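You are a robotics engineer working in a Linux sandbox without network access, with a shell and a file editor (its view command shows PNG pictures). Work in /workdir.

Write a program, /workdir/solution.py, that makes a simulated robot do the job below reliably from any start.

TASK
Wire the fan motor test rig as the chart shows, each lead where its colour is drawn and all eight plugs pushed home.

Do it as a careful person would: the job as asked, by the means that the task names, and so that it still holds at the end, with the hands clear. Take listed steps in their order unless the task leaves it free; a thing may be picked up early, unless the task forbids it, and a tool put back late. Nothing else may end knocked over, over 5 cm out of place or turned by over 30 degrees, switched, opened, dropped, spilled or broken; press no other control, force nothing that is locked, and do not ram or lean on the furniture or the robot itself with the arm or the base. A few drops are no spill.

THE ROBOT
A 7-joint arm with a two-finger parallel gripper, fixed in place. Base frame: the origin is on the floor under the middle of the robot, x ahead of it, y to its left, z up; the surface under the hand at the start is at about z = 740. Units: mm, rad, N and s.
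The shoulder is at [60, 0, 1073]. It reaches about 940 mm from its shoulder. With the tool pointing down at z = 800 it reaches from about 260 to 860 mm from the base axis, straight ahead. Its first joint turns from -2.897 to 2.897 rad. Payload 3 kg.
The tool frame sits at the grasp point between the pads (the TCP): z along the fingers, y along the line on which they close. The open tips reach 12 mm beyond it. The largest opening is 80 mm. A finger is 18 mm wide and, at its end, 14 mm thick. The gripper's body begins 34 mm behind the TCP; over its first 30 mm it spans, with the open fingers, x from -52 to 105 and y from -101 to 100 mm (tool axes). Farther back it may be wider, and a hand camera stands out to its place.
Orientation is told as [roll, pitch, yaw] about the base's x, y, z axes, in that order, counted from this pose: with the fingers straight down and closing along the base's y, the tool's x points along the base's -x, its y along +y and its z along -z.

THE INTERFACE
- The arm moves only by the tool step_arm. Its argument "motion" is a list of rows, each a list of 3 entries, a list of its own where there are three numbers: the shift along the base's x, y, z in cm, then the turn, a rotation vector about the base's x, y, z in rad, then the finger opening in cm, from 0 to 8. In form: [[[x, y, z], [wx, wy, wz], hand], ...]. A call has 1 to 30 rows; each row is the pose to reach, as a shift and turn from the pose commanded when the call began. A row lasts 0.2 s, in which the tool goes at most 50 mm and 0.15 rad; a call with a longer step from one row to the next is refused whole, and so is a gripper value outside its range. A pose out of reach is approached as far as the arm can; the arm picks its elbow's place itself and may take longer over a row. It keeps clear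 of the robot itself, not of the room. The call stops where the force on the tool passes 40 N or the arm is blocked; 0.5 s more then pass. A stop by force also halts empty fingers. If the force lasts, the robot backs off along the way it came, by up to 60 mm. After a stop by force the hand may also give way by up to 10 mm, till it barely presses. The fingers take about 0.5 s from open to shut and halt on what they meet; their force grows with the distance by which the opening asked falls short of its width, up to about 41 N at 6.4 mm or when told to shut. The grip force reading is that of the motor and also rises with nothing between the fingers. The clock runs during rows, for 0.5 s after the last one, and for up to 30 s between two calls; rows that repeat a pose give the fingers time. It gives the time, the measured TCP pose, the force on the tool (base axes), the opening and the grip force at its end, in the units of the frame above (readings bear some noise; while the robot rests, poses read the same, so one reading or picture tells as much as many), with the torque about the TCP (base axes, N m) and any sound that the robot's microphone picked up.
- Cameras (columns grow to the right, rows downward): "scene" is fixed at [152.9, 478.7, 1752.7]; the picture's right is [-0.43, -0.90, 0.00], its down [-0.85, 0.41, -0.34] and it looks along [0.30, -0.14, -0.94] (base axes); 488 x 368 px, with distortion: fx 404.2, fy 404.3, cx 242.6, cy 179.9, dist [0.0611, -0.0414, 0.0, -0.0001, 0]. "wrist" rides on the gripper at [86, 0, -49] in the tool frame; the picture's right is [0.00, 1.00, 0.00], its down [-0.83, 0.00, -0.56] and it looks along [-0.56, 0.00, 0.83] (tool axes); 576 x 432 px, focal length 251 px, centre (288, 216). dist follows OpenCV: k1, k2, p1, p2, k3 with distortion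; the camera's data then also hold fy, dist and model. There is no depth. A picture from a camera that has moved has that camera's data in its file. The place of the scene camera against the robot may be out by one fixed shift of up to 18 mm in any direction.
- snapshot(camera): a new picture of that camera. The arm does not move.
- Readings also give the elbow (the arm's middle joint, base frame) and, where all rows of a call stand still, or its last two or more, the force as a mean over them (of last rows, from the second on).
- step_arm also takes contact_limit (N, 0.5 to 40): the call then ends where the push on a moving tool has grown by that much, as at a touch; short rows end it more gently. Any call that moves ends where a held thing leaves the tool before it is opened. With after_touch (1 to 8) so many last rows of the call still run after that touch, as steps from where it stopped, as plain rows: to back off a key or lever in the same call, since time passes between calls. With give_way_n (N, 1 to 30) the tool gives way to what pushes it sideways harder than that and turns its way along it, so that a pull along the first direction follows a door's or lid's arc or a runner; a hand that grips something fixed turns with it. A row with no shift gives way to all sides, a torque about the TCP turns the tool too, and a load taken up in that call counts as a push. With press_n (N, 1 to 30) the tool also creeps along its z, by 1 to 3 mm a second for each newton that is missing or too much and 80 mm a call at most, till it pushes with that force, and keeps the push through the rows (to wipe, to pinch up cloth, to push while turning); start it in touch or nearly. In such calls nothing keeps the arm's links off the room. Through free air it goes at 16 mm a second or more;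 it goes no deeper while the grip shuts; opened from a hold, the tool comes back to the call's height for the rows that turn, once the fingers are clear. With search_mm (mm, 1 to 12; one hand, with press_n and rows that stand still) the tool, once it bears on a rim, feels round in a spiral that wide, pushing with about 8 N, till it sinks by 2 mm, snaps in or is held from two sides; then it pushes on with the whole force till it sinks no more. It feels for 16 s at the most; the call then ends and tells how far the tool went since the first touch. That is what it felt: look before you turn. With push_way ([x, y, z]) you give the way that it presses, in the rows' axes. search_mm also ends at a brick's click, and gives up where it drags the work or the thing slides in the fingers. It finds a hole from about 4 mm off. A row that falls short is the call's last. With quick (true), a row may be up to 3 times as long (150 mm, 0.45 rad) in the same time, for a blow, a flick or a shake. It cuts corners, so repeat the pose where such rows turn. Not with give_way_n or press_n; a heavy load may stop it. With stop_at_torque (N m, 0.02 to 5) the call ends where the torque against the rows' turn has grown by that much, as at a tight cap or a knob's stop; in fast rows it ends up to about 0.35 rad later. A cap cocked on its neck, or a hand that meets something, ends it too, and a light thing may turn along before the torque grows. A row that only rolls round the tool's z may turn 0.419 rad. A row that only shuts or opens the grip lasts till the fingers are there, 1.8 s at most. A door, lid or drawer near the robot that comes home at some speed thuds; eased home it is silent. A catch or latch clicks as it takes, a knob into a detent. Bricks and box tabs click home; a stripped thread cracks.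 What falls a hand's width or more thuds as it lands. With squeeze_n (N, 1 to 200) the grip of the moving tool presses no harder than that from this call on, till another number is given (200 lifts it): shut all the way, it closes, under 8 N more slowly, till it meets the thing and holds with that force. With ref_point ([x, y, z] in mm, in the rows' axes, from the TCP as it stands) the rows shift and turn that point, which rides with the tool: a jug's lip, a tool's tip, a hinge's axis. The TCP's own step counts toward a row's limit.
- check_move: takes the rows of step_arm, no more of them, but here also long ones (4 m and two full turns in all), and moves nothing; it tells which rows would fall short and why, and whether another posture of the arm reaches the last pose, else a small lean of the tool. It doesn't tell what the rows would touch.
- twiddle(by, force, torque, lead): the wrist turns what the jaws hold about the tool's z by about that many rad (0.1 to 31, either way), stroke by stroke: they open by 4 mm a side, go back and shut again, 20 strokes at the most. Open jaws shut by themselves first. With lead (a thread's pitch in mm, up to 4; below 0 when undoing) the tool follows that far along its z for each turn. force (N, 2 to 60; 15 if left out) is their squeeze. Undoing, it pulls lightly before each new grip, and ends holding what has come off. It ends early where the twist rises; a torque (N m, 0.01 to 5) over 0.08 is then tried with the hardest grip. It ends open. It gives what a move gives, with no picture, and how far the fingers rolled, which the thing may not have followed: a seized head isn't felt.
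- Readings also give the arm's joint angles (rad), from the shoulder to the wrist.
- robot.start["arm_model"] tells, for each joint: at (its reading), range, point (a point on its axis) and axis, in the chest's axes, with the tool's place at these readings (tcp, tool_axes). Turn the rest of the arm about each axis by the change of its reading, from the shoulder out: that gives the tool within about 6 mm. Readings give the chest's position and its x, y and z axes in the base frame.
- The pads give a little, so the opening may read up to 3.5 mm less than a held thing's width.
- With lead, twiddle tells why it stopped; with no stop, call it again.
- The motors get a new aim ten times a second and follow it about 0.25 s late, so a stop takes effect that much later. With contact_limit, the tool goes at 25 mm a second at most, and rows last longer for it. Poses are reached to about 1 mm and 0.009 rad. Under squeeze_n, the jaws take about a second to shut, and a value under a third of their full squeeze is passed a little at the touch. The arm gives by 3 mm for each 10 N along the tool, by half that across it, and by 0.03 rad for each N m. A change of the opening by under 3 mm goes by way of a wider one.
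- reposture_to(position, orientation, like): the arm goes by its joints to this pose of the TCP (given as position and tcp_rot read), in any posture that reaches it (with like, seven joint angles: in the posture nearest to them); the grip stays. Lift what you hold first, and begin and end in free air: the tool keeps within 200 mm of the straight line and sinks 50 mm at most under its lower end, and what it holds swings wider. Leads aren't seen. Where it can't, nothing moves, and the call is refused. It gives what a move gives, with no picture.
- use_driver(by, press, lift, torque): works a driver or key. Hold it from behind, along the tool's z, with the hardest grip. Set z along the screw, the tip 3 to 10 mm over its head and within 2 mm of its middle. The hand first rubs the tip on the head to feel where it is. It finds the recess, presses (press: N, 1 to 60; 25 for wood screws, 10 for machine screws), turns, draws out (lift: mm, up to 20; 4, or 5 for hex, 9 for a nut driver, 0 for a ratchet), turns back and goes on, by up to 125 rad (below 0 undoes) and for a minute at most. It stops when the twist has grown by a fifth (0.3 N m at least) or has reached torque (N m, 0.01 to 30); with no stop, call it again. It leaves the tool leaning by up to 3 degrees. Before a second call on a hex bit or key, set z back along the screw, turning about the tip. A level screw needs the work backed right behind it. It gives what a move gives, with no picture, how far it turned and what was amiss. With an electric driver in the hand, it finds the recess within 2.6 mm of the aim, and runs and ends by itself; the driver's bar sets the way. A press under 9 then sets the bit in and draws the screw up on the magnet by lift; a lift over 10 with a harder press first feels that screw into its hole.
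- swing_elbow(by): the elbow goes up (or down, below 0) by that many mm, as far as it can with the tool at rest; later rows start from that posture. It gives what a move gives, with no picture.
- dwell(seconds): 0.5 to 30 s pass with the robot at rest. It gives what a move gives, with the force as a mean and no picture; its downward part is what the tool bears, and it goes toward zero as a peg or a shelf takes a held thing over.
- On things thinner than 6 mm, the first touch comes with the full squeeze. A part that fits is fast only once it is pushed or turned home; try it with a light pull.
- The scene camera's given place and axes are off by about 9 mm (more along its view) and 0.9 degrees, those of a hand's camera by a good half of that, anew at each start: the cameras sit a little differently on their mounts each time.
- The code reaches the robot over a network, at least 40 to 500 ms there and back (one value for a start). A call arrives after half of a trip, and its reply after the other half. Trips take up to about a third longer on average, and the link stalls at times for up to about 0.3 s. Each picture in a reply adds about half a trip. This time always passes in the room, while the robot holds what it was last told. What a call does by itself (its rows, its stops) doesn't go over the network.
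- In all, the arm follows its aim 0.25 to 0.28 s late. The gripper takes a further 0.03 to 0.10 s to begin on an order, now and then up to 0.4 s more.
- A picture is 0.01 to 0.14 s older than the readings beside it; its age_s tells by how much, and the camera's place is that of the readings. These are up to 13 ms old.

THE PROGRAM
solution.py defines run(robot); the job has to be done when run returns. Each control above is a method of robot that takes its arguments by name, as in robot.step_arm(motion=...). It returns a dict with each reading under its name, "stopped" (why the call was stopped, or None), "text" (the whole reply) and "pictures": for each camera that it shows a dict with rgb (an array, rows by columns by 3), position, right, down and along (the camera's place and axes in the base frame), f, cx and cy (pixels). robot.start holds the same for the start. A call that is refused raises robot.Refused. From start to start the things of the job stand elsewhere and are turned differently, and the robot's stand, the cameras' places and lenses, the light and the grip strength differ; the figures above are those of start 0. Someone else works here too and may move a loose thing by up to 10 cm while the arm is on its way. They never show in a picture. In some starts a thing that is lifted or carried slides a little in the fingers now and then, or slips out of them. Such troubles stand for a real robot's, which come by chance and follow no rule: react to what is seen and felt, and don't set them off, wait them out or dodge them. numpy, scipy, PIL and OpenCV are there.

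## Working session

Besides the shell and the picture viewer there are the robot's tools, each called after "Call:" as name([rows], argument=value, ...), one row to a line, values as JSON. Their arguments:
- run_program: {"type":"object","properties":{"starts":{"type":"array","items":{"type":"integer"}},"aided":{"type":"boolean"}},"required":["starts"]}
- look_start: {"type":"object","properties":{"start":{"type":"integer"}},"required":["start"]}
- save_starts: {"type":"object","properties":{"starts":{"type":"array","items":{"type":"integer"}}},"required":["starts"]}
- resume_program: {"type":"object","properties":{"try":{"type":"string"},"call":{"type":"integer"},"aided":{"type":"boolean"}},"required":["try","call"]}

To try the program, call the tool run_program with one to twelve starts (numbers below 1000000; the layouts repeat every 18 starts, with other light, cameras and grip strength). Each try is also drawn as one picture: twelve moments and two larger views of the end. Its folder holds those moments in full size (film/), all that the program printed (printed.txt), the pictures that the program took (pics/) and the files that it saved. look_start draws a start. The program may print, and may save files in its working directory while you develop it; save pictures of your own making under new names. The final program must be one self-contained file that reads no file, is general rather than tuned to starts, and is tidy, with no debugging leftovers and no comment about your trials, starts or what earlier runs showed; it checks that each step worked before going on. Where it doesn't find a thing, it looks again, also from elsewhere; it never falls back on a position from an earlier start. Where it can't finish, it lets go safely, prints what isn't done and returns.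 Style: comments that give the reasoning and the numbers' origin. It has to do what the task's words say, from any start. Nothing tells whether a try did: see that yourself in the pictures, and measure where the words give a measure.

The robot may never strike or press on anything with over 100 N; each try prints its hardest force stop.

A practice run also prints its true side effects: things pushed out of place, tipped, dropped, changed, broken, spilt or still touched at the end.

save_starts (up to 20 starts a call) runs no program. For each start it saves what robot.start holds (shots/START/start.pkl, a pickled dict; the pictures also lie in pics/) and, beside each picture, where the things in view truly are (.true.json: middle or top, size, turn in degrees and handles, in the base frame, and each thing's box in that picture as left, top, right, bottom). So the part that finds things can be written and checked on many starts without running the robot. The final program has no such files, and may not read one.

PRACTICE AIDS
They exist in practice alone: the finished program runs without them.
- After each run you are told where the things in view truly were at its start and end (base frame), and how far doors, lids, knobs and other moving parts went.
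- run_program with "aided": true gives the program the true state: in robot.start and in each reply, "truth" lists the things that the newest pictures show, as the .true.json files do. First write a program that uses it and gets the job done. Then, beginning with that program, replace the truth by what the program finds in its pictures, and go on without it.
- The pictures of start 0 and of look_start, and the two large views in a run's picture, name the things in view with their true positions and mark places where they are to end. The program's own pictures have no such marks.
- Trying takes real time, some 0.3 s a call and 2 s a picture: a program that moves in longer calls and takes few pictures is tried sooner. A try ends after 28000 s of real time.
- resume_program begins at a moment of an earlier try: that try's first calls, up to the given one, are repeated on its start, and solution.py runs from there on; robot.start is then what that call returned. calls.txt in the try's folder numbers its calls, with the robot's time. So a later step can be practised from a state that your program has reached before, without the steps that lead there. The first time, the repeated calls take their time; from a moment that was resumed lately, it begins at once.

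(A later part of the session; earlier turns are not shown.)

```bash
cd /workdir && ls -la . src && cat src/a_base.py src/b_rig.py
```

```text
.:
total 148
drwxr-xr-x  9 agent agent  4096 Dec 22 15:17 .
drwxr-xr-x 22 root  root   4096 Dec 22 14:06 ..
-rw-r--r--  1 agent agent  2215 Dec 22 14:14 ba0.py
drwxr-xr-x  2 agent agent  4096 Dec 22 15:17 cache
-rw-r--r--  1 agent agent  1206 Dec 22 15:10 dev.py
-rw-r--r--  1 agent agent  1396 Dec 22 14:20 exp1.py
-rw-r--r--  1 agent agent  1468 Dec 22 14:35 exp2.py
-rw-r--r--  1 agent agent   192 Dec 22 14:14 h.npy
-rw-r--r--  1 agent agent  1797 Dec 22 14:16 lib0.py
-rw-r--r--  1 agent agent  1172 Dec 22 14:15 m1.py
-rw-r--r--  1 agent agent  1037 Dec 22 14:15 m2.py
-rw-r--r--  1 agent agent   729 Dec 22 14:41 mkcache.py
-rw-r--r--  1 agent agent   593 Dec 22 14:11 mont.py
drwxr-xr-x  2 agent agent  4096 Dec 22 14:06 pics
drwxr-xr-x 27 agent agent  4096 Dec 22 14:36 runs
drwxr-xr-x 24 agent agent  4096 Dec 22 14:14 shots
-rw-r--r--  1 agent agent 11454 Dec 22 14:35 solution.py
drwxr-xr-x  2 agent agent  4096 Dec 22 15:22 src
drwxr-xr-x  3 agent agent  4096 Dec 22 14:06 start0
-rw-r--r--  1 agent agent   936 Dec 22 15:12 t10.py
-rw-r--r--  1 agent agent  1785 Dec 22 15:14 t11.py
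-rw-r--r--  1 agent agent  1030 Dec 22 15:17 t12.py
-rw-r--r--  1 agent agent  1494 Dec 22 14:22 t2.py
-rw-r--r--  1 agent agent   440 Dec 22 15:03 t3.py
-rw-r--r--  1 agent agent   721 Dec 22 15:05 t4.py
-rw-r--r--  1 agent agent   642 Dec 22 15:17 t5.py
-rw-r--r--  1 agent agent  1222 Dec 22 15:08 t6.py
-rw-r--r--  1 agent agent  1330 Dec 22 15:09 t7.py
-rw-r--r--  1 agent agent   564 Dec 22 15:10 t8.py
-rw-r--r--  1 agent agent   296 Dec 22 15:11 t9.py
-rw-r--r--  1 agent agent  1307 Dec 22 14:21 t_cal.py
-rw-r--r--  1 agent agent   337 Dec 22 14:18 t_rig.py
-rw-r--r--  1 agent agent   267 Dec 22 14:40 t_view.py
drwxr-xr-x  2 agent agent  4096 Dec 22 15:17 v

src:
total 60
drwxr-xr-x 2 agent agent  4096 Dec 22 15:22 .
drwxr-xr-x 9 agent agent  4096 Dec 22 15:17 ..
-rw-r--r-- 1 agent agent  3637 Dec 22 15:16 a_base.py
-rw-r--r-- 1 agent agent  6888 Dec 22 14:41 b_rig.py
-rw-r--r-- 1 agent agent  8139 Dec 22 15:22 c_sight.py
-rw-r--r-- 1 agent agent 10854 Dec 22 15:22 d_plug.py
-rw-r--r-- 1 agent agent  2011 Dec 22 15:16 e_cable.py
-rw-r--r-- 1 agent agent  5825 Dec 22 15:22 f_arm.py
-rw-r--r-- 1 agent agent  6282 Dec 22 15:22 g_room.py
import cv2
import numpy as np
from scipy import ndimage, sparse
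from scipy.optimize import least_squares
from scipy.sparse import csgraph
from scipy.spatial import cKDTree
from scipy.spatial.transform import Rotation

UP = np.array([0.0, 0.0, 1.0])
TOOL_DOWN = np.diag([-1.0, 1.0, -1.0])     # the tool's axes at tcp_rot = 0
TABLE_Z = 740.0                            # from the task; refined with the rig


def unit(v):
    v = np.asarray(v, float)
    return v / (np.linalg.norm(v, axis=-1, keepdims=True) + 1e-12)


# The hand camera in the tool's frame, as the task gives it.
CAMERA_AT = np.array([86.0, 0.0, -49.0])
CAMERA_AXES = unit([[0, 1, 0], [-0.827, 0, -0.562], [-0.562, 0, 0.827]]).T


def turn(vector):
    return Rotation.from_rotvec(vector).as_matrix()


def turn_of(matrix):
    return Rotation.from_matrix(matrix).as_rotvec()


def yawed(angle):
    return turn([0.0, 0.0, angle])


def tool_axes(heading, pitch=0.0, roll=0.0):
    """Tool axes; pitch > 0 lifts the camera's side, roll leans to the side."""
    return yawed(heading) @ turn([roll, 0, 0]) @ turn([0, pitch, 0]) @ TOOL_DOWN


class View:
    """A picture with its camera's pose (columns of R: right, down, along)."""

    def __init__(self, picture):
        self.rgb = np.ascontiguousarray(picture["rgb"][..., :3], np.uint8)
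        axes = np.array([picture[k] for k in ("right", "down", "along")], float).T
        u, _, vt = np.linalg.svd(axes)
        self.told = (u @ vt, np.array(picture["position"], float))
        self.R, self.t = self.told
        # Pixel centres lie at half numbers in the given cx and cy.
        self.K = np.array([[picture["f"], 0, picture["cx"] - 0.5],
                           [0, picture.get("fy", picture["f"]), picture["cy"] - 0.5], [0, 0, 1]])
        if picture.get("dist") is not None:
            self.rgb = cv2.undistort(self.rgb, self.K, np.array(picture["dist"], float))
        self.size = self.rgb.shape[1::-1]

    def place(self, mount, rig):
        """Apply the mount's error (turn, shift) and go into the rig's frame."""
        R, t = rig.R.T @ self.told[0], rig.R.T @ (self.told[1] - rig.t)
        self.R, self.t = R @ turn(mount[:3]), t + R @ mount[3:]
        # The told pose is steadier than the TCP's reading, so the tool is taken from it.
        self.tool_R = R @ CAMERA_AXES.T
        self.tool_p = t - self.tool_R @ CAMERA_AT
        return self

    def project(self, points):
        c = (np.asarray(points, float) - self.t) @ self.R @ self.K.T
        return c[..., :2] / np.maximum(c[..., 2:], 1e-3)

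    def depth(self, points):
        return (np.asarray(points, float) - self.t) @ self.R[:, 2]

    def rays(self, pixels):
        pixels = np.asarray(pixels, float)
        xy = (pixels - self.K[:2, 2]) / self.K[[0, 1], [0, 1]]
        return np.concatenate([xy, np.ones_like(xy[..., :1])], -1) @ self.R.T

    def flatten(self, image, origin, col_step, row_step, size, border=0):
        """Resample an image of this view on a plane's grid (size: columns, rows)."""
        H = self.K @ self.R.T @ np.column_stack([col_step, row_step, origin - self.t])
        out = cv2.warpPerspective(image, H, size, flags=cv2.INTER_LINEAR | cv2.WARP_INVERSE_MAP,
                                  borderValue=(border,) * 4)
        if min(H[2] @ [c, r, 1] for c in (0, size[0]) for r in (0, size[1])) < 1:
            behind = H[2, 0] * np.arange(size[0]) + H[2, 1] * np.arange(size[1])[:, None] + H[2, 2] < 1
            out[behind] = border
        return out


def ramp(value, low, high):
    """0 at low, 1 at high, straight between."""
    return np.clip((value - low) / (high - low), 0, 1)
# The rig in its own frame: origin on the table below the middle of the row of
# sockets, x towards the chart, y to the left. All sizes were triangulated from
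# hand camera pictures of the rig.
BOX_TOP, RAIL_TOP = 52.0, 22.0
BOX_X = (-32.0, 107.0)
BOX_Y = {"switch": (181.0, 283.0), "supply": (5.0, 155.0), "motor": (-131.0, -21.0),
         "meter": (-283.0, -169.0)}
RAIL_X, RAIL_Y = (-103.0, -67.0), (-310.0, 310.0)
SOCKET_Y = (255.0, 209.0, 103.0, 57.0, -53.0, -99.0, -203.0, -249.0)
HOLE_X, HOLE_Y = -85.0, (276.0, 204.0, 116.0, 44.0, -44.0, -116.0, -204.0, -276.0)


class Rig:
    def __init__(self, x, y, z, heading):
        self.pose = np.array([x, y, z, heading], float)
        self.R, self.t = yawed(heading), self.pose[:3]

    def to_base(self, points):
        return np.asarray(points, float) @ self.R.T + self.t


def rig_colours(rgb):
    """How much each pixel looks like the blue box, the green box and the rail."""
    r, g, b = np.log(cv2.GaussianBlur(rgb.astype("f4"), (0, 0), 0.7) + 8).transpose(2, 0, 1)
    blue = np.clip((np.minimum(b - r, 2 * (b - g)) - 0.35) / 0.2, 0, 1)
    green = np.clip((np.minimum(g - r, 2 * (g - b)) - 0.15) / 0.15, 0, 1)
    wood = np.clip((np.minimum(2 * (r - g), r - b) - 0.25) / 0.2, 0, 1) * (g - b > 0.12)
    return [c.astype("f4") for c in (blue, green, wood)]


def match_rig(view, centre, reach, headings, cell):
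    """Best (score 0..1, Rig) for the two coloured boxes and the rail in a view."""
    colours = rig_colours(view.rgb)
    parts = [(BOX_TOP, BOX_X, BOX_Y["supply"], 30), (BOX_TOP, BOX_X, BOX_Y["motor"], 30),
             (RAIL_TOP, RAIL_X, RAIL_Y, 30)]
    half = int((reach + 360) / cell)
    inner = int(reach / cell)
    best = (-1.0, None)
    for heading in headings:
        R = yawed(heading)
        score = 0
        for colour, (z, xs, ys, rim) in zip(colours, parts):
            middle = R @ [np.mean(xs), np.mean(ys), z] + [centre[0], centre[1], TABLE_Z]
            flat = view.flatten(colour, middle - half * cell * (R[:, 0] + R[:, 1]),
                                cell * R[:, 0], cell * R[:, 1], (2 * half + 1,) * 2)
            small = [int(np.ptp(s) / cell / 2) * 2 + 1 for s in (xs, ys)]
            large = [s + 2 * int(rim / cell) for s in small]
            inside = cv2.boxFilter(flat, -1, tuple(small), normalize=False)
            around = cv2.boxFilter(flat, -1, tuple(large), normalize=False) - inside
            fit = inside / np.prod(small) - around / (np.prod(large) - np.prod(small))
            score = score + fit[half - inner:half + inner + 1, half - inner:half + inner + 1] / 3
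        row, col = np.unravel_index(np.argmax(score), score.shape)
        if score[row, col] > best[0]:
            x, y, _ = R @ [(col - inner) * cell, (row - inner) * cell, 0]
            best = (float(score[row, col]), Rig(centre[0] + x, centre[1] + y, TABLE_Z, heading))
    return best


def spot_rig(view):
    """Search the arm's whole reach coarsely, then finely round the best fit."""
    _, rig = match_rig(view, (0, 0), 900, np.radians(np.arange(0, 360, 3)), 10.0)
    return match_rig(view, rig.t, 40, rig.pose[3] + np.radians(np.arange(-4, 4.1, 0.5)), 2.0)


MARKS = np.array([(0, y, BOX_TOP) for y in SOCKET_Y] + [(HOLE_X, y, RAIL_TOP) for y in HOLE_Y])
RING_RADIUS, HOLE_RADIUS = 8.7, 2.5        # a socket's printed ring; a hole in the rail


def find_mark(view, index, point, reach):
    """Pixel of the round mark near a point (rig frame), or None if it isn't plain."""
    socket = index < len(SOCKET_Y)
    radius, cell = (RING_RADIUS, 0.5) if socket else (HOLE_RADIUS, 0.35)
    pixel = view.project(point)
    if not ((pixel > 15) & (pixel < np.array(view.size) - 15)).all() or unit(view.t - point)[2] < 0.45:
        return None
    rim, free = int(radius / cell) + 6, int(reach / cell)
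    corner = point - [(rim + free) * cell, (rim + free) * cell, 0]
    flat = view.flatten(view.rgb, corner, [cell, 0, 0], [0, cell, 0], (2 * (rim + free) + 1,) * 2)
    flat = np.log(cv2.GaussianBlur(flat.astype("f4"), (0, 0), 1.0) + 15)
    gx, gy = (cv2.Sobel(flat, -1, *d) / 8 / cell for d in ((1, 0), (0, 1)))
    dy, dx = np.mgrid[-rim:rim + 1, -rim:rim + 1] * cell
    r = np.hypot(dx, dy) + 1e-6
    ring = np.exp(-0.5 * ((r - radius) / 0.5) ** 2)
    # The colour step across the circle, in four quarters: a true mark has the
    # same step in all of them, a cable or a letter only in some.
    steps = []
    for quarter in ((dx >= 0) & (dy > 0), (dx > 0) & (dy <= 0), (dx <= 0) & (dy < 0), (dx < 0) & (dy >= 0)):
        k = ring * quarter / (ring * quarter).sum() / r
        step = cv2.filter2D(gx, -1, (k * dx).astype("f4")) + cv2.filter2D(gy, -1, (k * dy).astype("f4"))
        steps.append(step[rim:-rim, rim:-rim])
    mean = np.mean(steps, 0)
    strength = np.linalg.norm(mean, axis=-1) if socket else mean.sum(-1) / np.sqrt(3)
    weakest = np.min([(s * unit(mean)).sum(-1) for s in steps], 0)
    even = np.where(weakest > 0.5 * np.abs(strength), strength, 0)
    row, col = np.unravel_index(np.argmax(even), even.shape)
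    if even[row, col] < 0.1 or min(row, col) < 1 or max(row, col) >= 2 * free:
        return None
    peak = []
    for a, b, c in (strength[row, col - 1:col + 2], strength[row - 1:row + 2, col]):
        if b < max(a, c):
            return None
        peak.append(0.5 * (a - c) / (a - 2 * b + c))
    return view.project(point + cell * np.array([col + peak[0] - free, row + peak[1] - free, 0]))


def calibrate(views, rig, mount):
    """Fit the rig's pose and the hand camera's mount to the marks in the views.

    Returns (rig, mount, number of marks that agree within half a pixel)."""
    agree = 0
    for reach in (14.0, 5.0, 2.5):
        seen = [(k, i, find_mark(view.place(mount, rig), i, mark, reach))
                for k, view in enumerate(views) for i, mark in enumerate(MARKS)]
        seen = [(k, i, *pixel) for k, i, pixel in seen if pixel is not None]
        if len(seen) < 8:
            return rig, mount, 0
        seen = np.array(seen)
        which, index = seen[:, 0].astype(int), seen[:, 1].astype(int)

        def misses(x):
            out, trial = np.zeros((len(seen), 2)), Rig(*x[6:])
            for k in np.unique(which):
                pick = which == k
                out[pick] = views[k].place(x[:6], trial).project(MARKS[index[pick]]) - seen[pick, 2:]
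            # The task gives the mount's error as some 5 mm and 0.01 rad.
            return np.r_[out.ravel(), 0.3 * x[:6] / [0.01, 0.01, 0.01, 5, 5, 5]]

        x = np.r_[mount, rig.pose]
        for loss, scale in (("soft_l1", 0.5), ("cauchy", 0.3)):
            x = least_squares(misses, x, loss=loss, f_scale=scale, x_scale="jac").x
        mount, rig = x[:6], Rig(*x[6:])
        agree = int((np.abs(misses(x)[:-6]).reshape(-1, 2).max(1) < 0.5).sum())
    for view in views:
        view.place(mount, rig)
    return rig, mount, agree
```

```bash
cd /workdir && cat src/c_sight.py src/d_plug.py
```

```text
# What stands fixed on the table, as boxes (x, y and z ranges) in the rig's frame.
TABLE_X, TABLE_Y = (-290.0, 330.0), (-468.0, 468.0)
SOLIDS = {"table": (TABLE_X, TABLE_Y, (-30.0, 0.0)),
          "rail": (RAIL_X, RAIL_Y, (0.0, RAIL_TOP)),
          **{name: (BOX_X, ys, (0.0, BOX_TOP)) for name, ys in BOX_Y.items()},
          "rotor": ((39.0, 99.0), (-106.0, -46.0), (BOX_TOP, 95.0))}
SURFACE = {name: i for i, name in enumerate(SOLIDS)}
COLOURS = ("red", "yellow", "blue", "black")
CELL = 2.0                                 # the grid for carving: half a cable's thickness


def ground(points):
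    """The height of the fixed things under each point."""
    x, y = points[..., 0], points[..., 1]
    return np.max([top * ((x > x0) & (x < x1) & (y > y0) & (y < y1))
                   for (x0, x1), (y0, y1), (_, top) in SOLIDS.values()], 0)


def cast(view):
    """For each pixel, the fixed surface that it shows (-1: none) and the point on it."""
    cols, rows = np.meshgrid(np.arange(view.size[0]), np.arange(view.size[1]))
    rays = view.rays(np.dstack([cols, rows])).astype("f4").transpose(2, 0, 1).copy()
    step = 1 / np.where(np.abs(rays) < 1e-6, np.float32(1e-6), rays)
    nearest, surface = np.full(cols.shape, 1e4, "f4"), np.full(cols.shape, -1, "i1")
    for index, box in enumerate(SOLIDS.values()):
        a, b = ((np.array(box)[:, k] - view.t).astype("f4")[:, None, None] * step for k in (0, 1))
        enter, leave = np.minimum(a, b).max(0), np.maximum(a, b).min(0)
        hit = (enter < leave) & (enter > 0) & (enter < nearest)
        nearest[hit], surface[hit] = enter[hit], index
    return surface, view.t.astype("f4")[:, None, None] + nearest * rays


def hand_mask(view, opening, rim=2.0):
    """Pixels that the fingers and the gripper's body cover, with a rim in mm."""
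    # Sections through a finger (z, inner y, outer y), from its outline in pictures.
    sections = ((12 + rim, 0, 14), (-9, 0, 14), (-28, 10, 25), (-45, 10, 27))
    blocks = [[(x, side * (opening / 2 + y), z) for z, inner, outer in pair
               for y in (inner - rim, outer + rim) for x in (-9 - rim, 9 + rim)]
              for pair in zip(sections, sections[1:]) for side in (-1, 1)]
    blocks.append([(x, y, z) for x in (-35, 25) for y in (-101, 101) for z in (-34, -44)])
    mask = np.zeros(view.size[::-1], np.uint8)
    for block in blocks:
        pixels = view.project(np.array(block) @ view.tool_R.T + view.tool_p)
        cv2.fillConvexPoly(mask, cv2.convexHull(np.round(pixels).astype(np.int32)), 1)
    return mask > 0


def shade(x, y):
    """How much darker (in log units) the table is near the rail, the boxes and the wall."""
    total = 0.3 * np.exp(-np.abs(y - TABLE_Y[0]) / 15)
    for name in ("rail", *BOX_Y):
        (x0, x1), (y0, y1), _ = SOLIDS[name]
        away = np.hypot(x - np.clip(x, x0, x1), y - np.clip(y, y0, y1))
        total = total + (0.6 * np.exp(-away / 13) if name == "rail" else 0.85 * np.exp(-away / 28))
    return total


def balanced(view, grey):
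    """Log colours against the grey pixels: (redness, yellowness, brightness)."""
    light = np.log(cv2.GaussianBlur(view.rgb.astype("f4"), (0, 0), 0.6) + 4)
    r, g, b = (light - np.median(light[grey], 0)).transpose(2, 0, 1)
    return r - g, g - b, (r + g + b) / 3


def grown(pixels, size=5):
    return cv2.dilate(pixels.astype("u1"), np.ones((size, size), "u1")) > 0


def read_colours(view, opening):
    """Give the view, per pixel and lead colour, .tint (0 to about 1) and .votes (-1 to 1).

    Against the grey table, (redness, yellowness) is about (1.25, 0.1) for the red
    lead, (0.2, 1.6) for the yellow, (-0.55, -0.75) for the blue, (0.25, 0.35) for
    the rail and (-0.2, -0.35) for the supply; the limits lie between these. The
    black lead is darker than the table by about 1.6."""
    surface, (x, y, view.floor) = cast(view)
    view.hand = hand_mask(view, opening)
    table = (surface == SURFACE["table"]) & ~view.hand
    red, yellow, bright = balanced(view, table if table.sum() > 2000 else ~view.hand)
    blue = -red - yellow

    # Black is what is darker than the face behind it. The table is lit unevenly,
    # so its own brightness is taken from a window wider than a plug.
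    window = np.ones((int(45 * view.K[0, 0] / view.t[2]) // 2 * 2 + 1,) * 2, "u1")
    inner, shaded = table & ~grown(~table), shade(x, y)
    behind = cv2.dilate(np.where(inner, cv2.blur(bright, (3, 3)) + shaded, -3).astype("f4"), window)
    behind = cv2.erode(np.where(inner, behind, 3).astype("f4"), window)
    behind = np.minimum(behind, 0.5) - shaded
    for name, box in list(SOLIDS.items())[1:]:
        top = view.floor > box[2][1] - 0.01
        for face in (top, ~top):
            face = face & (surface == SURFACE[name]) & ~view.hand
            if face.any():
                behind[face] = np.median(bright[face])
    behind[surface < 0] = 0
    chroma = np.hypot(red, yellow)
    plain = 1 - ramp(chroma, 0.25, 0.4)
    # Over the rail, a pixel that lacks the wood's colour is black too, however glossy.
    wood = surface == SURFACE["rail"]
    darker = behind - bright + 1.2 * np.maximum(0.33 - chroma, 0) * ~grown(~wood, 7)
    darker = darker * ramp(-bright, 0.2, 0.5) * plain
    # Closing fills the streaks of gloss and the bright ring on a plug's tail.
    darker = cv2.morphologyEx(darker.astype("f4"), cv2.MORPH_CLOSE, np.ones((window.shape[0] // 12 + 1,) * 2))
    yellow = yellow * ramp(red, -0.1, 0) * ramp(yellow - red, -0.1, 0.2)

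    view.tint = np.dstack([np.clip([red, yellow, blue / 1.1], 0, 1).transpose(1, 2, 0),
                           (-bright - chroma) / 1.3]).astype("f4")
    votes = 2 * ramp(np.dstack([red, yellow - 0.35 * grown(wood, 7), blue, darker]), np.array([0.35, 0.15, 0.3, 0.15], "f4"),
                     np.array([0.75, 0.55, 0.8, 0.8], "f4")) - 1
    supply = grown(surface == SURFACE["supply"])
    votes[supply, 2] = (ramp(blue, 0.75, 1.0) - ramp(-blue, -0.4, -0.2))[supply]
    dark = grown(np.isin(surface, [SURFACE["meter"], SURFACE["rotor"]])) | (behind < -1.1)
    votes[dark, 3] = -np.maximum(1 - plain, ramp(bright, -1.0, -0.6))[dark]
    # One lead may hide another; the floor and the sockets' rings have colours of their own.
    votes = np.where((votes < 0) & (votes.max(-1, keepdims=True) > 0.3), 0.3 * votes, votes)
    rings = (np.abs(view.floor - BOX_TOP) < 0.1) & (np.abs(x) < RING_RADIUS + 2)
    rings[rings] = np.hypot(x[rings], np.abs(y[rings, None] - SOCKET_Y).min(1)) < RING_RADIUS + 2
    beyond = grown(surface < 0, 9)
    votes[beyond] = np.minimum(votes[beyond], 0)
    votes[rings] = np.minimum(votes[rings], [0, 1, 1, 0])
    votes[view.hand] = 0
    view.votes = votes.astype("f4")
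    return view


def carve(views, low, high):
    """Points (a CELL apart, between two corners) that the views agree are of each colour."""
    xs, ys, zs = (np.arange(a, b, CELL) for a, b in zip(low, high))
    found = [[] for _ in COLOURS]
    for z in zs:
        yes = np.zeros((len(ys), len(xs), len(COLOURS)), "f4")
        net = yes.copy()
        for view in views:
            plane = (np.array([xs[0], ys[0], z]), [CELL, 0, 0], [0, CELL, 0], (len(xs), len(ys)))
            votes = view.flatten(view.votes, *plane)
            votes[view.flatten(view.floor, *plane) > z] = 0
            yes += np.maximum(votes, 0)
            net += votes
        # Two views fix a point; a vote against counts thrice, but less for black,
        # whose gloss often looks grey.
        agreed = yes + (net - yes) * np.array([3, 3, 3, 1.7], "f4") > 1.6
        for k, points in enumerate(found):
            rows, cols = np.nonzero(agreed[..., k])
            points.append(np.column_stack([xs[cols], ys[rows], np.full(len(rows), z)]))
    clouds = {colour: np.concatenate(points) for colour, points in zip(COLOURS, found)}
    # Deep between the boxes and the rail, black can't be told from shadow.
    x, y, z = clouds["black"].T
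    shadow = (shade(x, y) > 0.5) & (z < RAIL_TOP) | (x > BOX_X[0]) & (shade(x, y) > 0.6) & (z < BOX_TOP)
    clouds["black"] = clouds["black"][~shadow & ((x < BOX_X[1]) | (np.abs(y) > RAIL_Y[1]))]
    return clouds
# A plug, measured in close pictures: a square body with the pin at one end. Its frame
# has the origin in the body's middle, x towards the pin and y towards the side
# where the cable leaves.
HALF = np.array([17.0, 7.0, 7.0])
EDGE_RADIUS = 1.5
PIN_LENGTH, PIN_RADIUS = 18.0, 2.0
SLEEVE_X, SLEEVE_LENGTH = 6.0, 9.0         # the cable's stiff sleeve


class Plug:
    def __init__(self, colour, centre, R, quality=1.0):
        self.colour, self.centre, self.R = colour, np.asarray(centre, float), R
        self.quality = quality             # the share of its outline that the pictures bear out
        self.sure = 0.0                    # how clearly they tell the pin's end from the tail

    def at(self, *local):
        return self.centre + np.stack(np.broadcast_arrays(*local), -1) @ self.R.T

    @property
    def axis(self):
        return self.R[:, 0]

    @property
    def tip(self):
        return self.at(HALF[0] + PIN_LENGTH, 0, 0)

    @property
    def sleeve(self):
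        return self.at(SLEEVE_X, HALF[1] + SLEEVE_LENGTH, 0)

    def in_hole(self):
        """Whether the pin is in a socket or in a hole of the rail."""
        off = MARKS - self.tip
        return self.axis[2] < -0.9 and ((np.hypot(off[:, 0], off[:, 1]) < 5) & (off[:, 2] > 5)).any()

    def sunk(self):
        """How deep the body or the pin would be in a fixed thing, were this pose right."""
        spine = self.at(np.linspace(-12, 12, 4), 0, 0)
        body = (ground(spine) - spine[:, 2]).max() + 5
        pin = self.at(HALF[0] + 0.7 * PIN_LENGTH, 0, 0)
        return max(body, 0 if self.in_hole() else ground(pin) - pin[2])

    def holds(self, points, rim):
        return (np.abs((points - self.centre) @ self.R) < HALF + rim).all(-1)


def sample(image, pixels, border=0):
    """Values of an image at pixels (any shape, then column and row)."""
    flat = pixels.reshape(-1, pixels.shape[-2], 2).astype("f4")
    out = cv2.remap(image, flat, None, cv2.INTER_LINEAR, borderValue=(border,) * 4)
    return out.reshape(pixels.shape[:-1] + image.shape[2:])


def body_edges():
    """Points on the twelve edges of the body, with the normals of the two faces at each."""
    rows, eye, core = [], np.eye(3), HALF - EDGE_RADIUS
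    for along, count in enumerate((8, 3, 3)):
        i, j = (along + 1) % 3, (along + 2) % 3
        for a, b in ((1, 1), (1, -1), (-1, 1), (-1, -1)):
            rows += [(core * (a * eye[i] + b * eye[j] + s * eye[along]), a * eye[i], b * eye[j])
                     for s in (np.arange(count) + 0.5) / count * 2 - 1]
    return np.array(rows).transpose(1, 0, 2)


EDGES = body_edges()


def outline(plug, eye):
    """Points on the body's outline as seen from the eye, and their outward directions."""
    points, one, two = plug.at(*EDGES[0].T), EDGES[1] @ plug.R.T, EDGES[2] @ plug.R.T
    rays = points - eye
    rim = (rays * one).sum(1) * (rays * two).sum(1) < 0
    out = unit(np.cross(np.cross(one, two), rays))
    out *= np.sign((out * (one + two)).sum(1))[:, None]
    return (points + EDGE_RADIUS * out)[rim], out[rim]


def in_sight(view, points):
    pixels = view.project(points)
    inside = ((pixels > 4) & (pixels < np.array(view.size) - 5)).all(-1) & (view.depth(points) > 20)
    cols, rows = np.where(inside[..., None], pixels, 0).astype(int).T
    return inside & ~view.hand[rows, cols].T & (view.floor[rows, cols].T < points[..., 2] + 1)


def find_steps(view, tint, points, out, reach):
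    """Along each outward line, where the tint falls off (mm), and how plainly (0..1)."""
    along = np.arange(-reach - 1.5, reach + 1.6, 0.25)
    line = sample(tint, view.project(points[:, None] + along[:, None] * out[:, None]))
    fall = -ndimage.gaussian_filter1d(line, 2.0, axis=1, order=1)
    drop = line[:, :-12] - line[:, 12:]
    best = np.argmax(fall[:, 6:-6] * np.maximum(drop, 0) * np.exp(-0.5 * (along[6:-6] / reach) ** 2), 1) + 6
    k = np.arange(len(points))
    a, b, c = fall[k, best - 1], fall[k, best], fall[k, best + 1]
    shift = np.clip(0.5 * (a - c) / np.minimum(a - 2 * b + c, -1e-6), -1, 1)
    return along[best] + 0.25 * shift, ramp(drop[k, best - 6], 0.1, 0.4)


def fit_plug(plug, views, belief=np.zeros((6, 6))):
    """Move the plug until its outline lies on the colour's edges in all views.

    belief is the inverse covariance of the first pose (shift, then 10 times the turn)."""
    tints = [np.ascontiguousarray(view.tint[..., COLOURS.index(plug.colour)]) for view in views]
    first = plug
    for reach in (5.0, 4.0, 4.0, 3.0, 3.0, 2.0, 2.0, 2.0):
        rows = []
        for view, tint in zip(views, tints):
            points, out = outline(plug, view.t)
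            seen = in_sight(view, points)
            if seen.sum() > 3:
                points, out = points[seen], out[seen]
                miss, plain = find_steps(view, tint, points, out, reach)
                # Blur makes the tint spread by about a third of a pixel.
                pixel = view.depth(plug.centre) / view.K[0, 0]
                rows.append(np.column_stack([out, np.cross(points - plug.centre, out) / 10, miss - 0.3 * pixel,
                                             plain, np.full(len(out), 1 / (0.5 + pixel))]))
        if len(rows) < (1 if belief.any() else 2):
            return Plug(plug.colour, plug.centre, plug.R, 0.0)
        rows = np.concatenate(rows)
        J, (miss, plain, sharp) = rows[:, :6], rows[:, 6:].T
        back, step = np.r_[first.centre - plug.centre, 10 * turn_of(first.R @ plug.R.T)], np.zeros(6)
        for _ in range(3):
            weight = 4 * plain * sharp ** 2 / (1 + ((miss - J @ step) / (0.3 * reach)) ** 2)
            step = np.linalg.solve(J.T * weight @ J + belief + 0.3 * np.eye(6),
                                   J.T @ (weight * miss) + belief @ back)
        plug = Plug(plug.colour, plug.centre + step[:3], turn(step[3:] / 10) @ plug.R)
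    plug.quality = np.average(plain * np.exp(-0.5 * ((miss - J @ step) * sharp / 0.6) ** 2), weights=sharp)
    return plug


def votes_for(views, colour, points):
    """The mean vote at each point, over the views that see it."""
    seen = np.array([in_sight(view, points) for view in views])
    votes = np.array([sample(view.votes, view.project(points))[..., COLOURS.index(colour)] for view in views])
    return (votes * seen).sum(0) / np.maximum(seen.sum(0), 1)


def pin_shows(plug, views):
    """How much brighter or darker than the ground beside it the pin's place looks."""
    contrast = []
    spine = plug.at(HALF[0] + np.arange(5.0, PIN_LENGTH - 1), 0, 0)
    for view in views:
        across = np.cross(plug.axis, unit(plug.centre - view.t))
        if in_sight(view, spine).all() and np.linalg.norm(across) > 0.6:
            grid = spine[:, None] + np.array([-4.5, -1.2, 0, 1.2, 4.5])[:, None] * unit(across)
            light = np.log(sample(view.rgb, view.project(grid)).mean(-1) + 8.0)
            beyond = light[:, 1:4] - np.clip(light[:, 1:4], *np.sort(light[:, [0, 4]], 1).T[..., None])
            tinted = sample(view.tint, view.project(spine))[:, :3].max(1) > 0.3
            contrast.append(np.median(np.abs(beyond).max(1) * ~tinted))
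    return np.mean(contrast) if contrast else 0.0


def orient(plug, views):
    """Tell the pin's end and the cable's side, which the bare body doesn't show."""
    scores = []
    for flip in (0, np.pi):
        R = plug.R @ turn([0, flip, 0])
        trial = Plug(plug.colour, plug.centre, R)
        # A pin that is seen speaks for this end; one in the air or in the table, against.
        pin = 3 * min(pin_shows(trial, views), 0.3) - 1.5 * ramp(R[2, 0], 0.4, 0.8) - 2 * (trial.sunk() > 2)
        for quarter in range(4):
            trial = Plug(plug.colour, plug.centre, R @ turn([quarter * np.pi / 2, 0, 0]), plug.quality)
            # The sleeve is there, and the same place nearer the tail is bare.
            sleeve, bare = votes_for(views, plug.colour, trial.at(
                np.array([[SLEEVE_X], [-SLEEVE_X]]), HALF[1] + np.arange(4.0, SLEEVE_LENGTH + 4), 0)).mean(1)
            scores.append((sleeve - 0.5 * bare + pin, flip, trial))
    score, flip, best = max(scores, key=lambda s: s[0])
    best.sure = score - max(s[0] for s in scores if s[1] != flip)
    return best


def spread_directions(count):
    """Directions spread evenly over the upper half of a sphere."""
    z, angle = (np.arange(count) + 0.5) / count, np.arange(count) * np.pi * (3 - np.sqrt(5))
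    return np.column_stack([np.sqrt(1 - z * z) * np.cos(angle), np.sqrt(1 - z * z) * np.sin(angle), z])


def frame_along(axis):
    side = unit(np.cross(UP if abs(axis[2]) < 0.9 else [1, 0, 0], axis))
    return np.column_stack([axis, side, np.cross(axis, side)])


def find_plugs(colour, points, views):
    """Plugs among the carved points of one colour, the best first."""
    if len(points) < 100:
        return []
    low = points.min(0) - 16 * CELL
    cells = np.round((points - low) / CELL).astype(int)
    grid = np.zeros(cells.max(0) + 17, "f4")
    grid[tuple(cells.T)] = 1
    grid = ndimage.uniform_filter(grid, 5)          # about the cube that fits into a body
    thick = grid[tuple(cells.T)]
    frames = [frame_along(axis) for axis in spread_directions(120)]
    spines = np.array([R[:, 0] for R in frames])[:, None] * np.linspace(-13, 13, 7)[:, None]
    seeds = points[(thick > 0.5) & (cells % 2 == 0).all(1)]
    if not len(seeds):
        return []
    filled = grid[tuple(np.round((seeds[:, None, None] + spines - low) / CELL).astype(int).T)].mean(0).T
    # The carved hull is too full above a plug, so of two equal places the lower wins.
    filled -= 0.002 * seeds[:, 2:]
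    plugs = []
    for _ in range(10):
        seed, way = np.unravel_index(np.argmax(filled), filled.shape)
        if filled[seed, way] < 0.4:
            break
        close = sorted(views, key=lambda view: np.linalg.norm(view.t - seeds[seed]))
        close = [view for view in close if in_sight(view, seeds[[seed]])[0]][:7]
        plug = max((fit_plug(Plug(colour, seeds[seed], frames[way] @ turn([roll, 0, 0])), close)
                    for roll in (0, np.pi / 4)), key=lambda p: p.quality)
        plugs.append((plug, close))
        alike = np.abs(spines[:, -1] @ frames[way][:, 0]) > 13 * np.cos(0.6)
        filled[np.ix_(np.linalg.norm(seeds - seeds[seed], axis=1) < 9, alike)] = 0
        if plug.quality > 0.5:
            filled[plug.holds(seeds, 4.0)] = 0
    kept = []
    for plug, close in sorted(plugs, key=lambda p: -p[0].quality):
        spine = plug.at(np.linspace(-13, 13, 7), 0, 0)
        if plug.quality > 0.2 and not any(other.holds(spine, 2.0).any() for other in kept):
            plug = orient(plug, close)
            solid = votes_for(close, colour, plug.at(np.linspace(-13, 13, 7)[None], 0, 0)).mean()
            if plug.sunk() < 2 and solid > 0.3:
                kept.append(plug)
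    return kept[:2]
```

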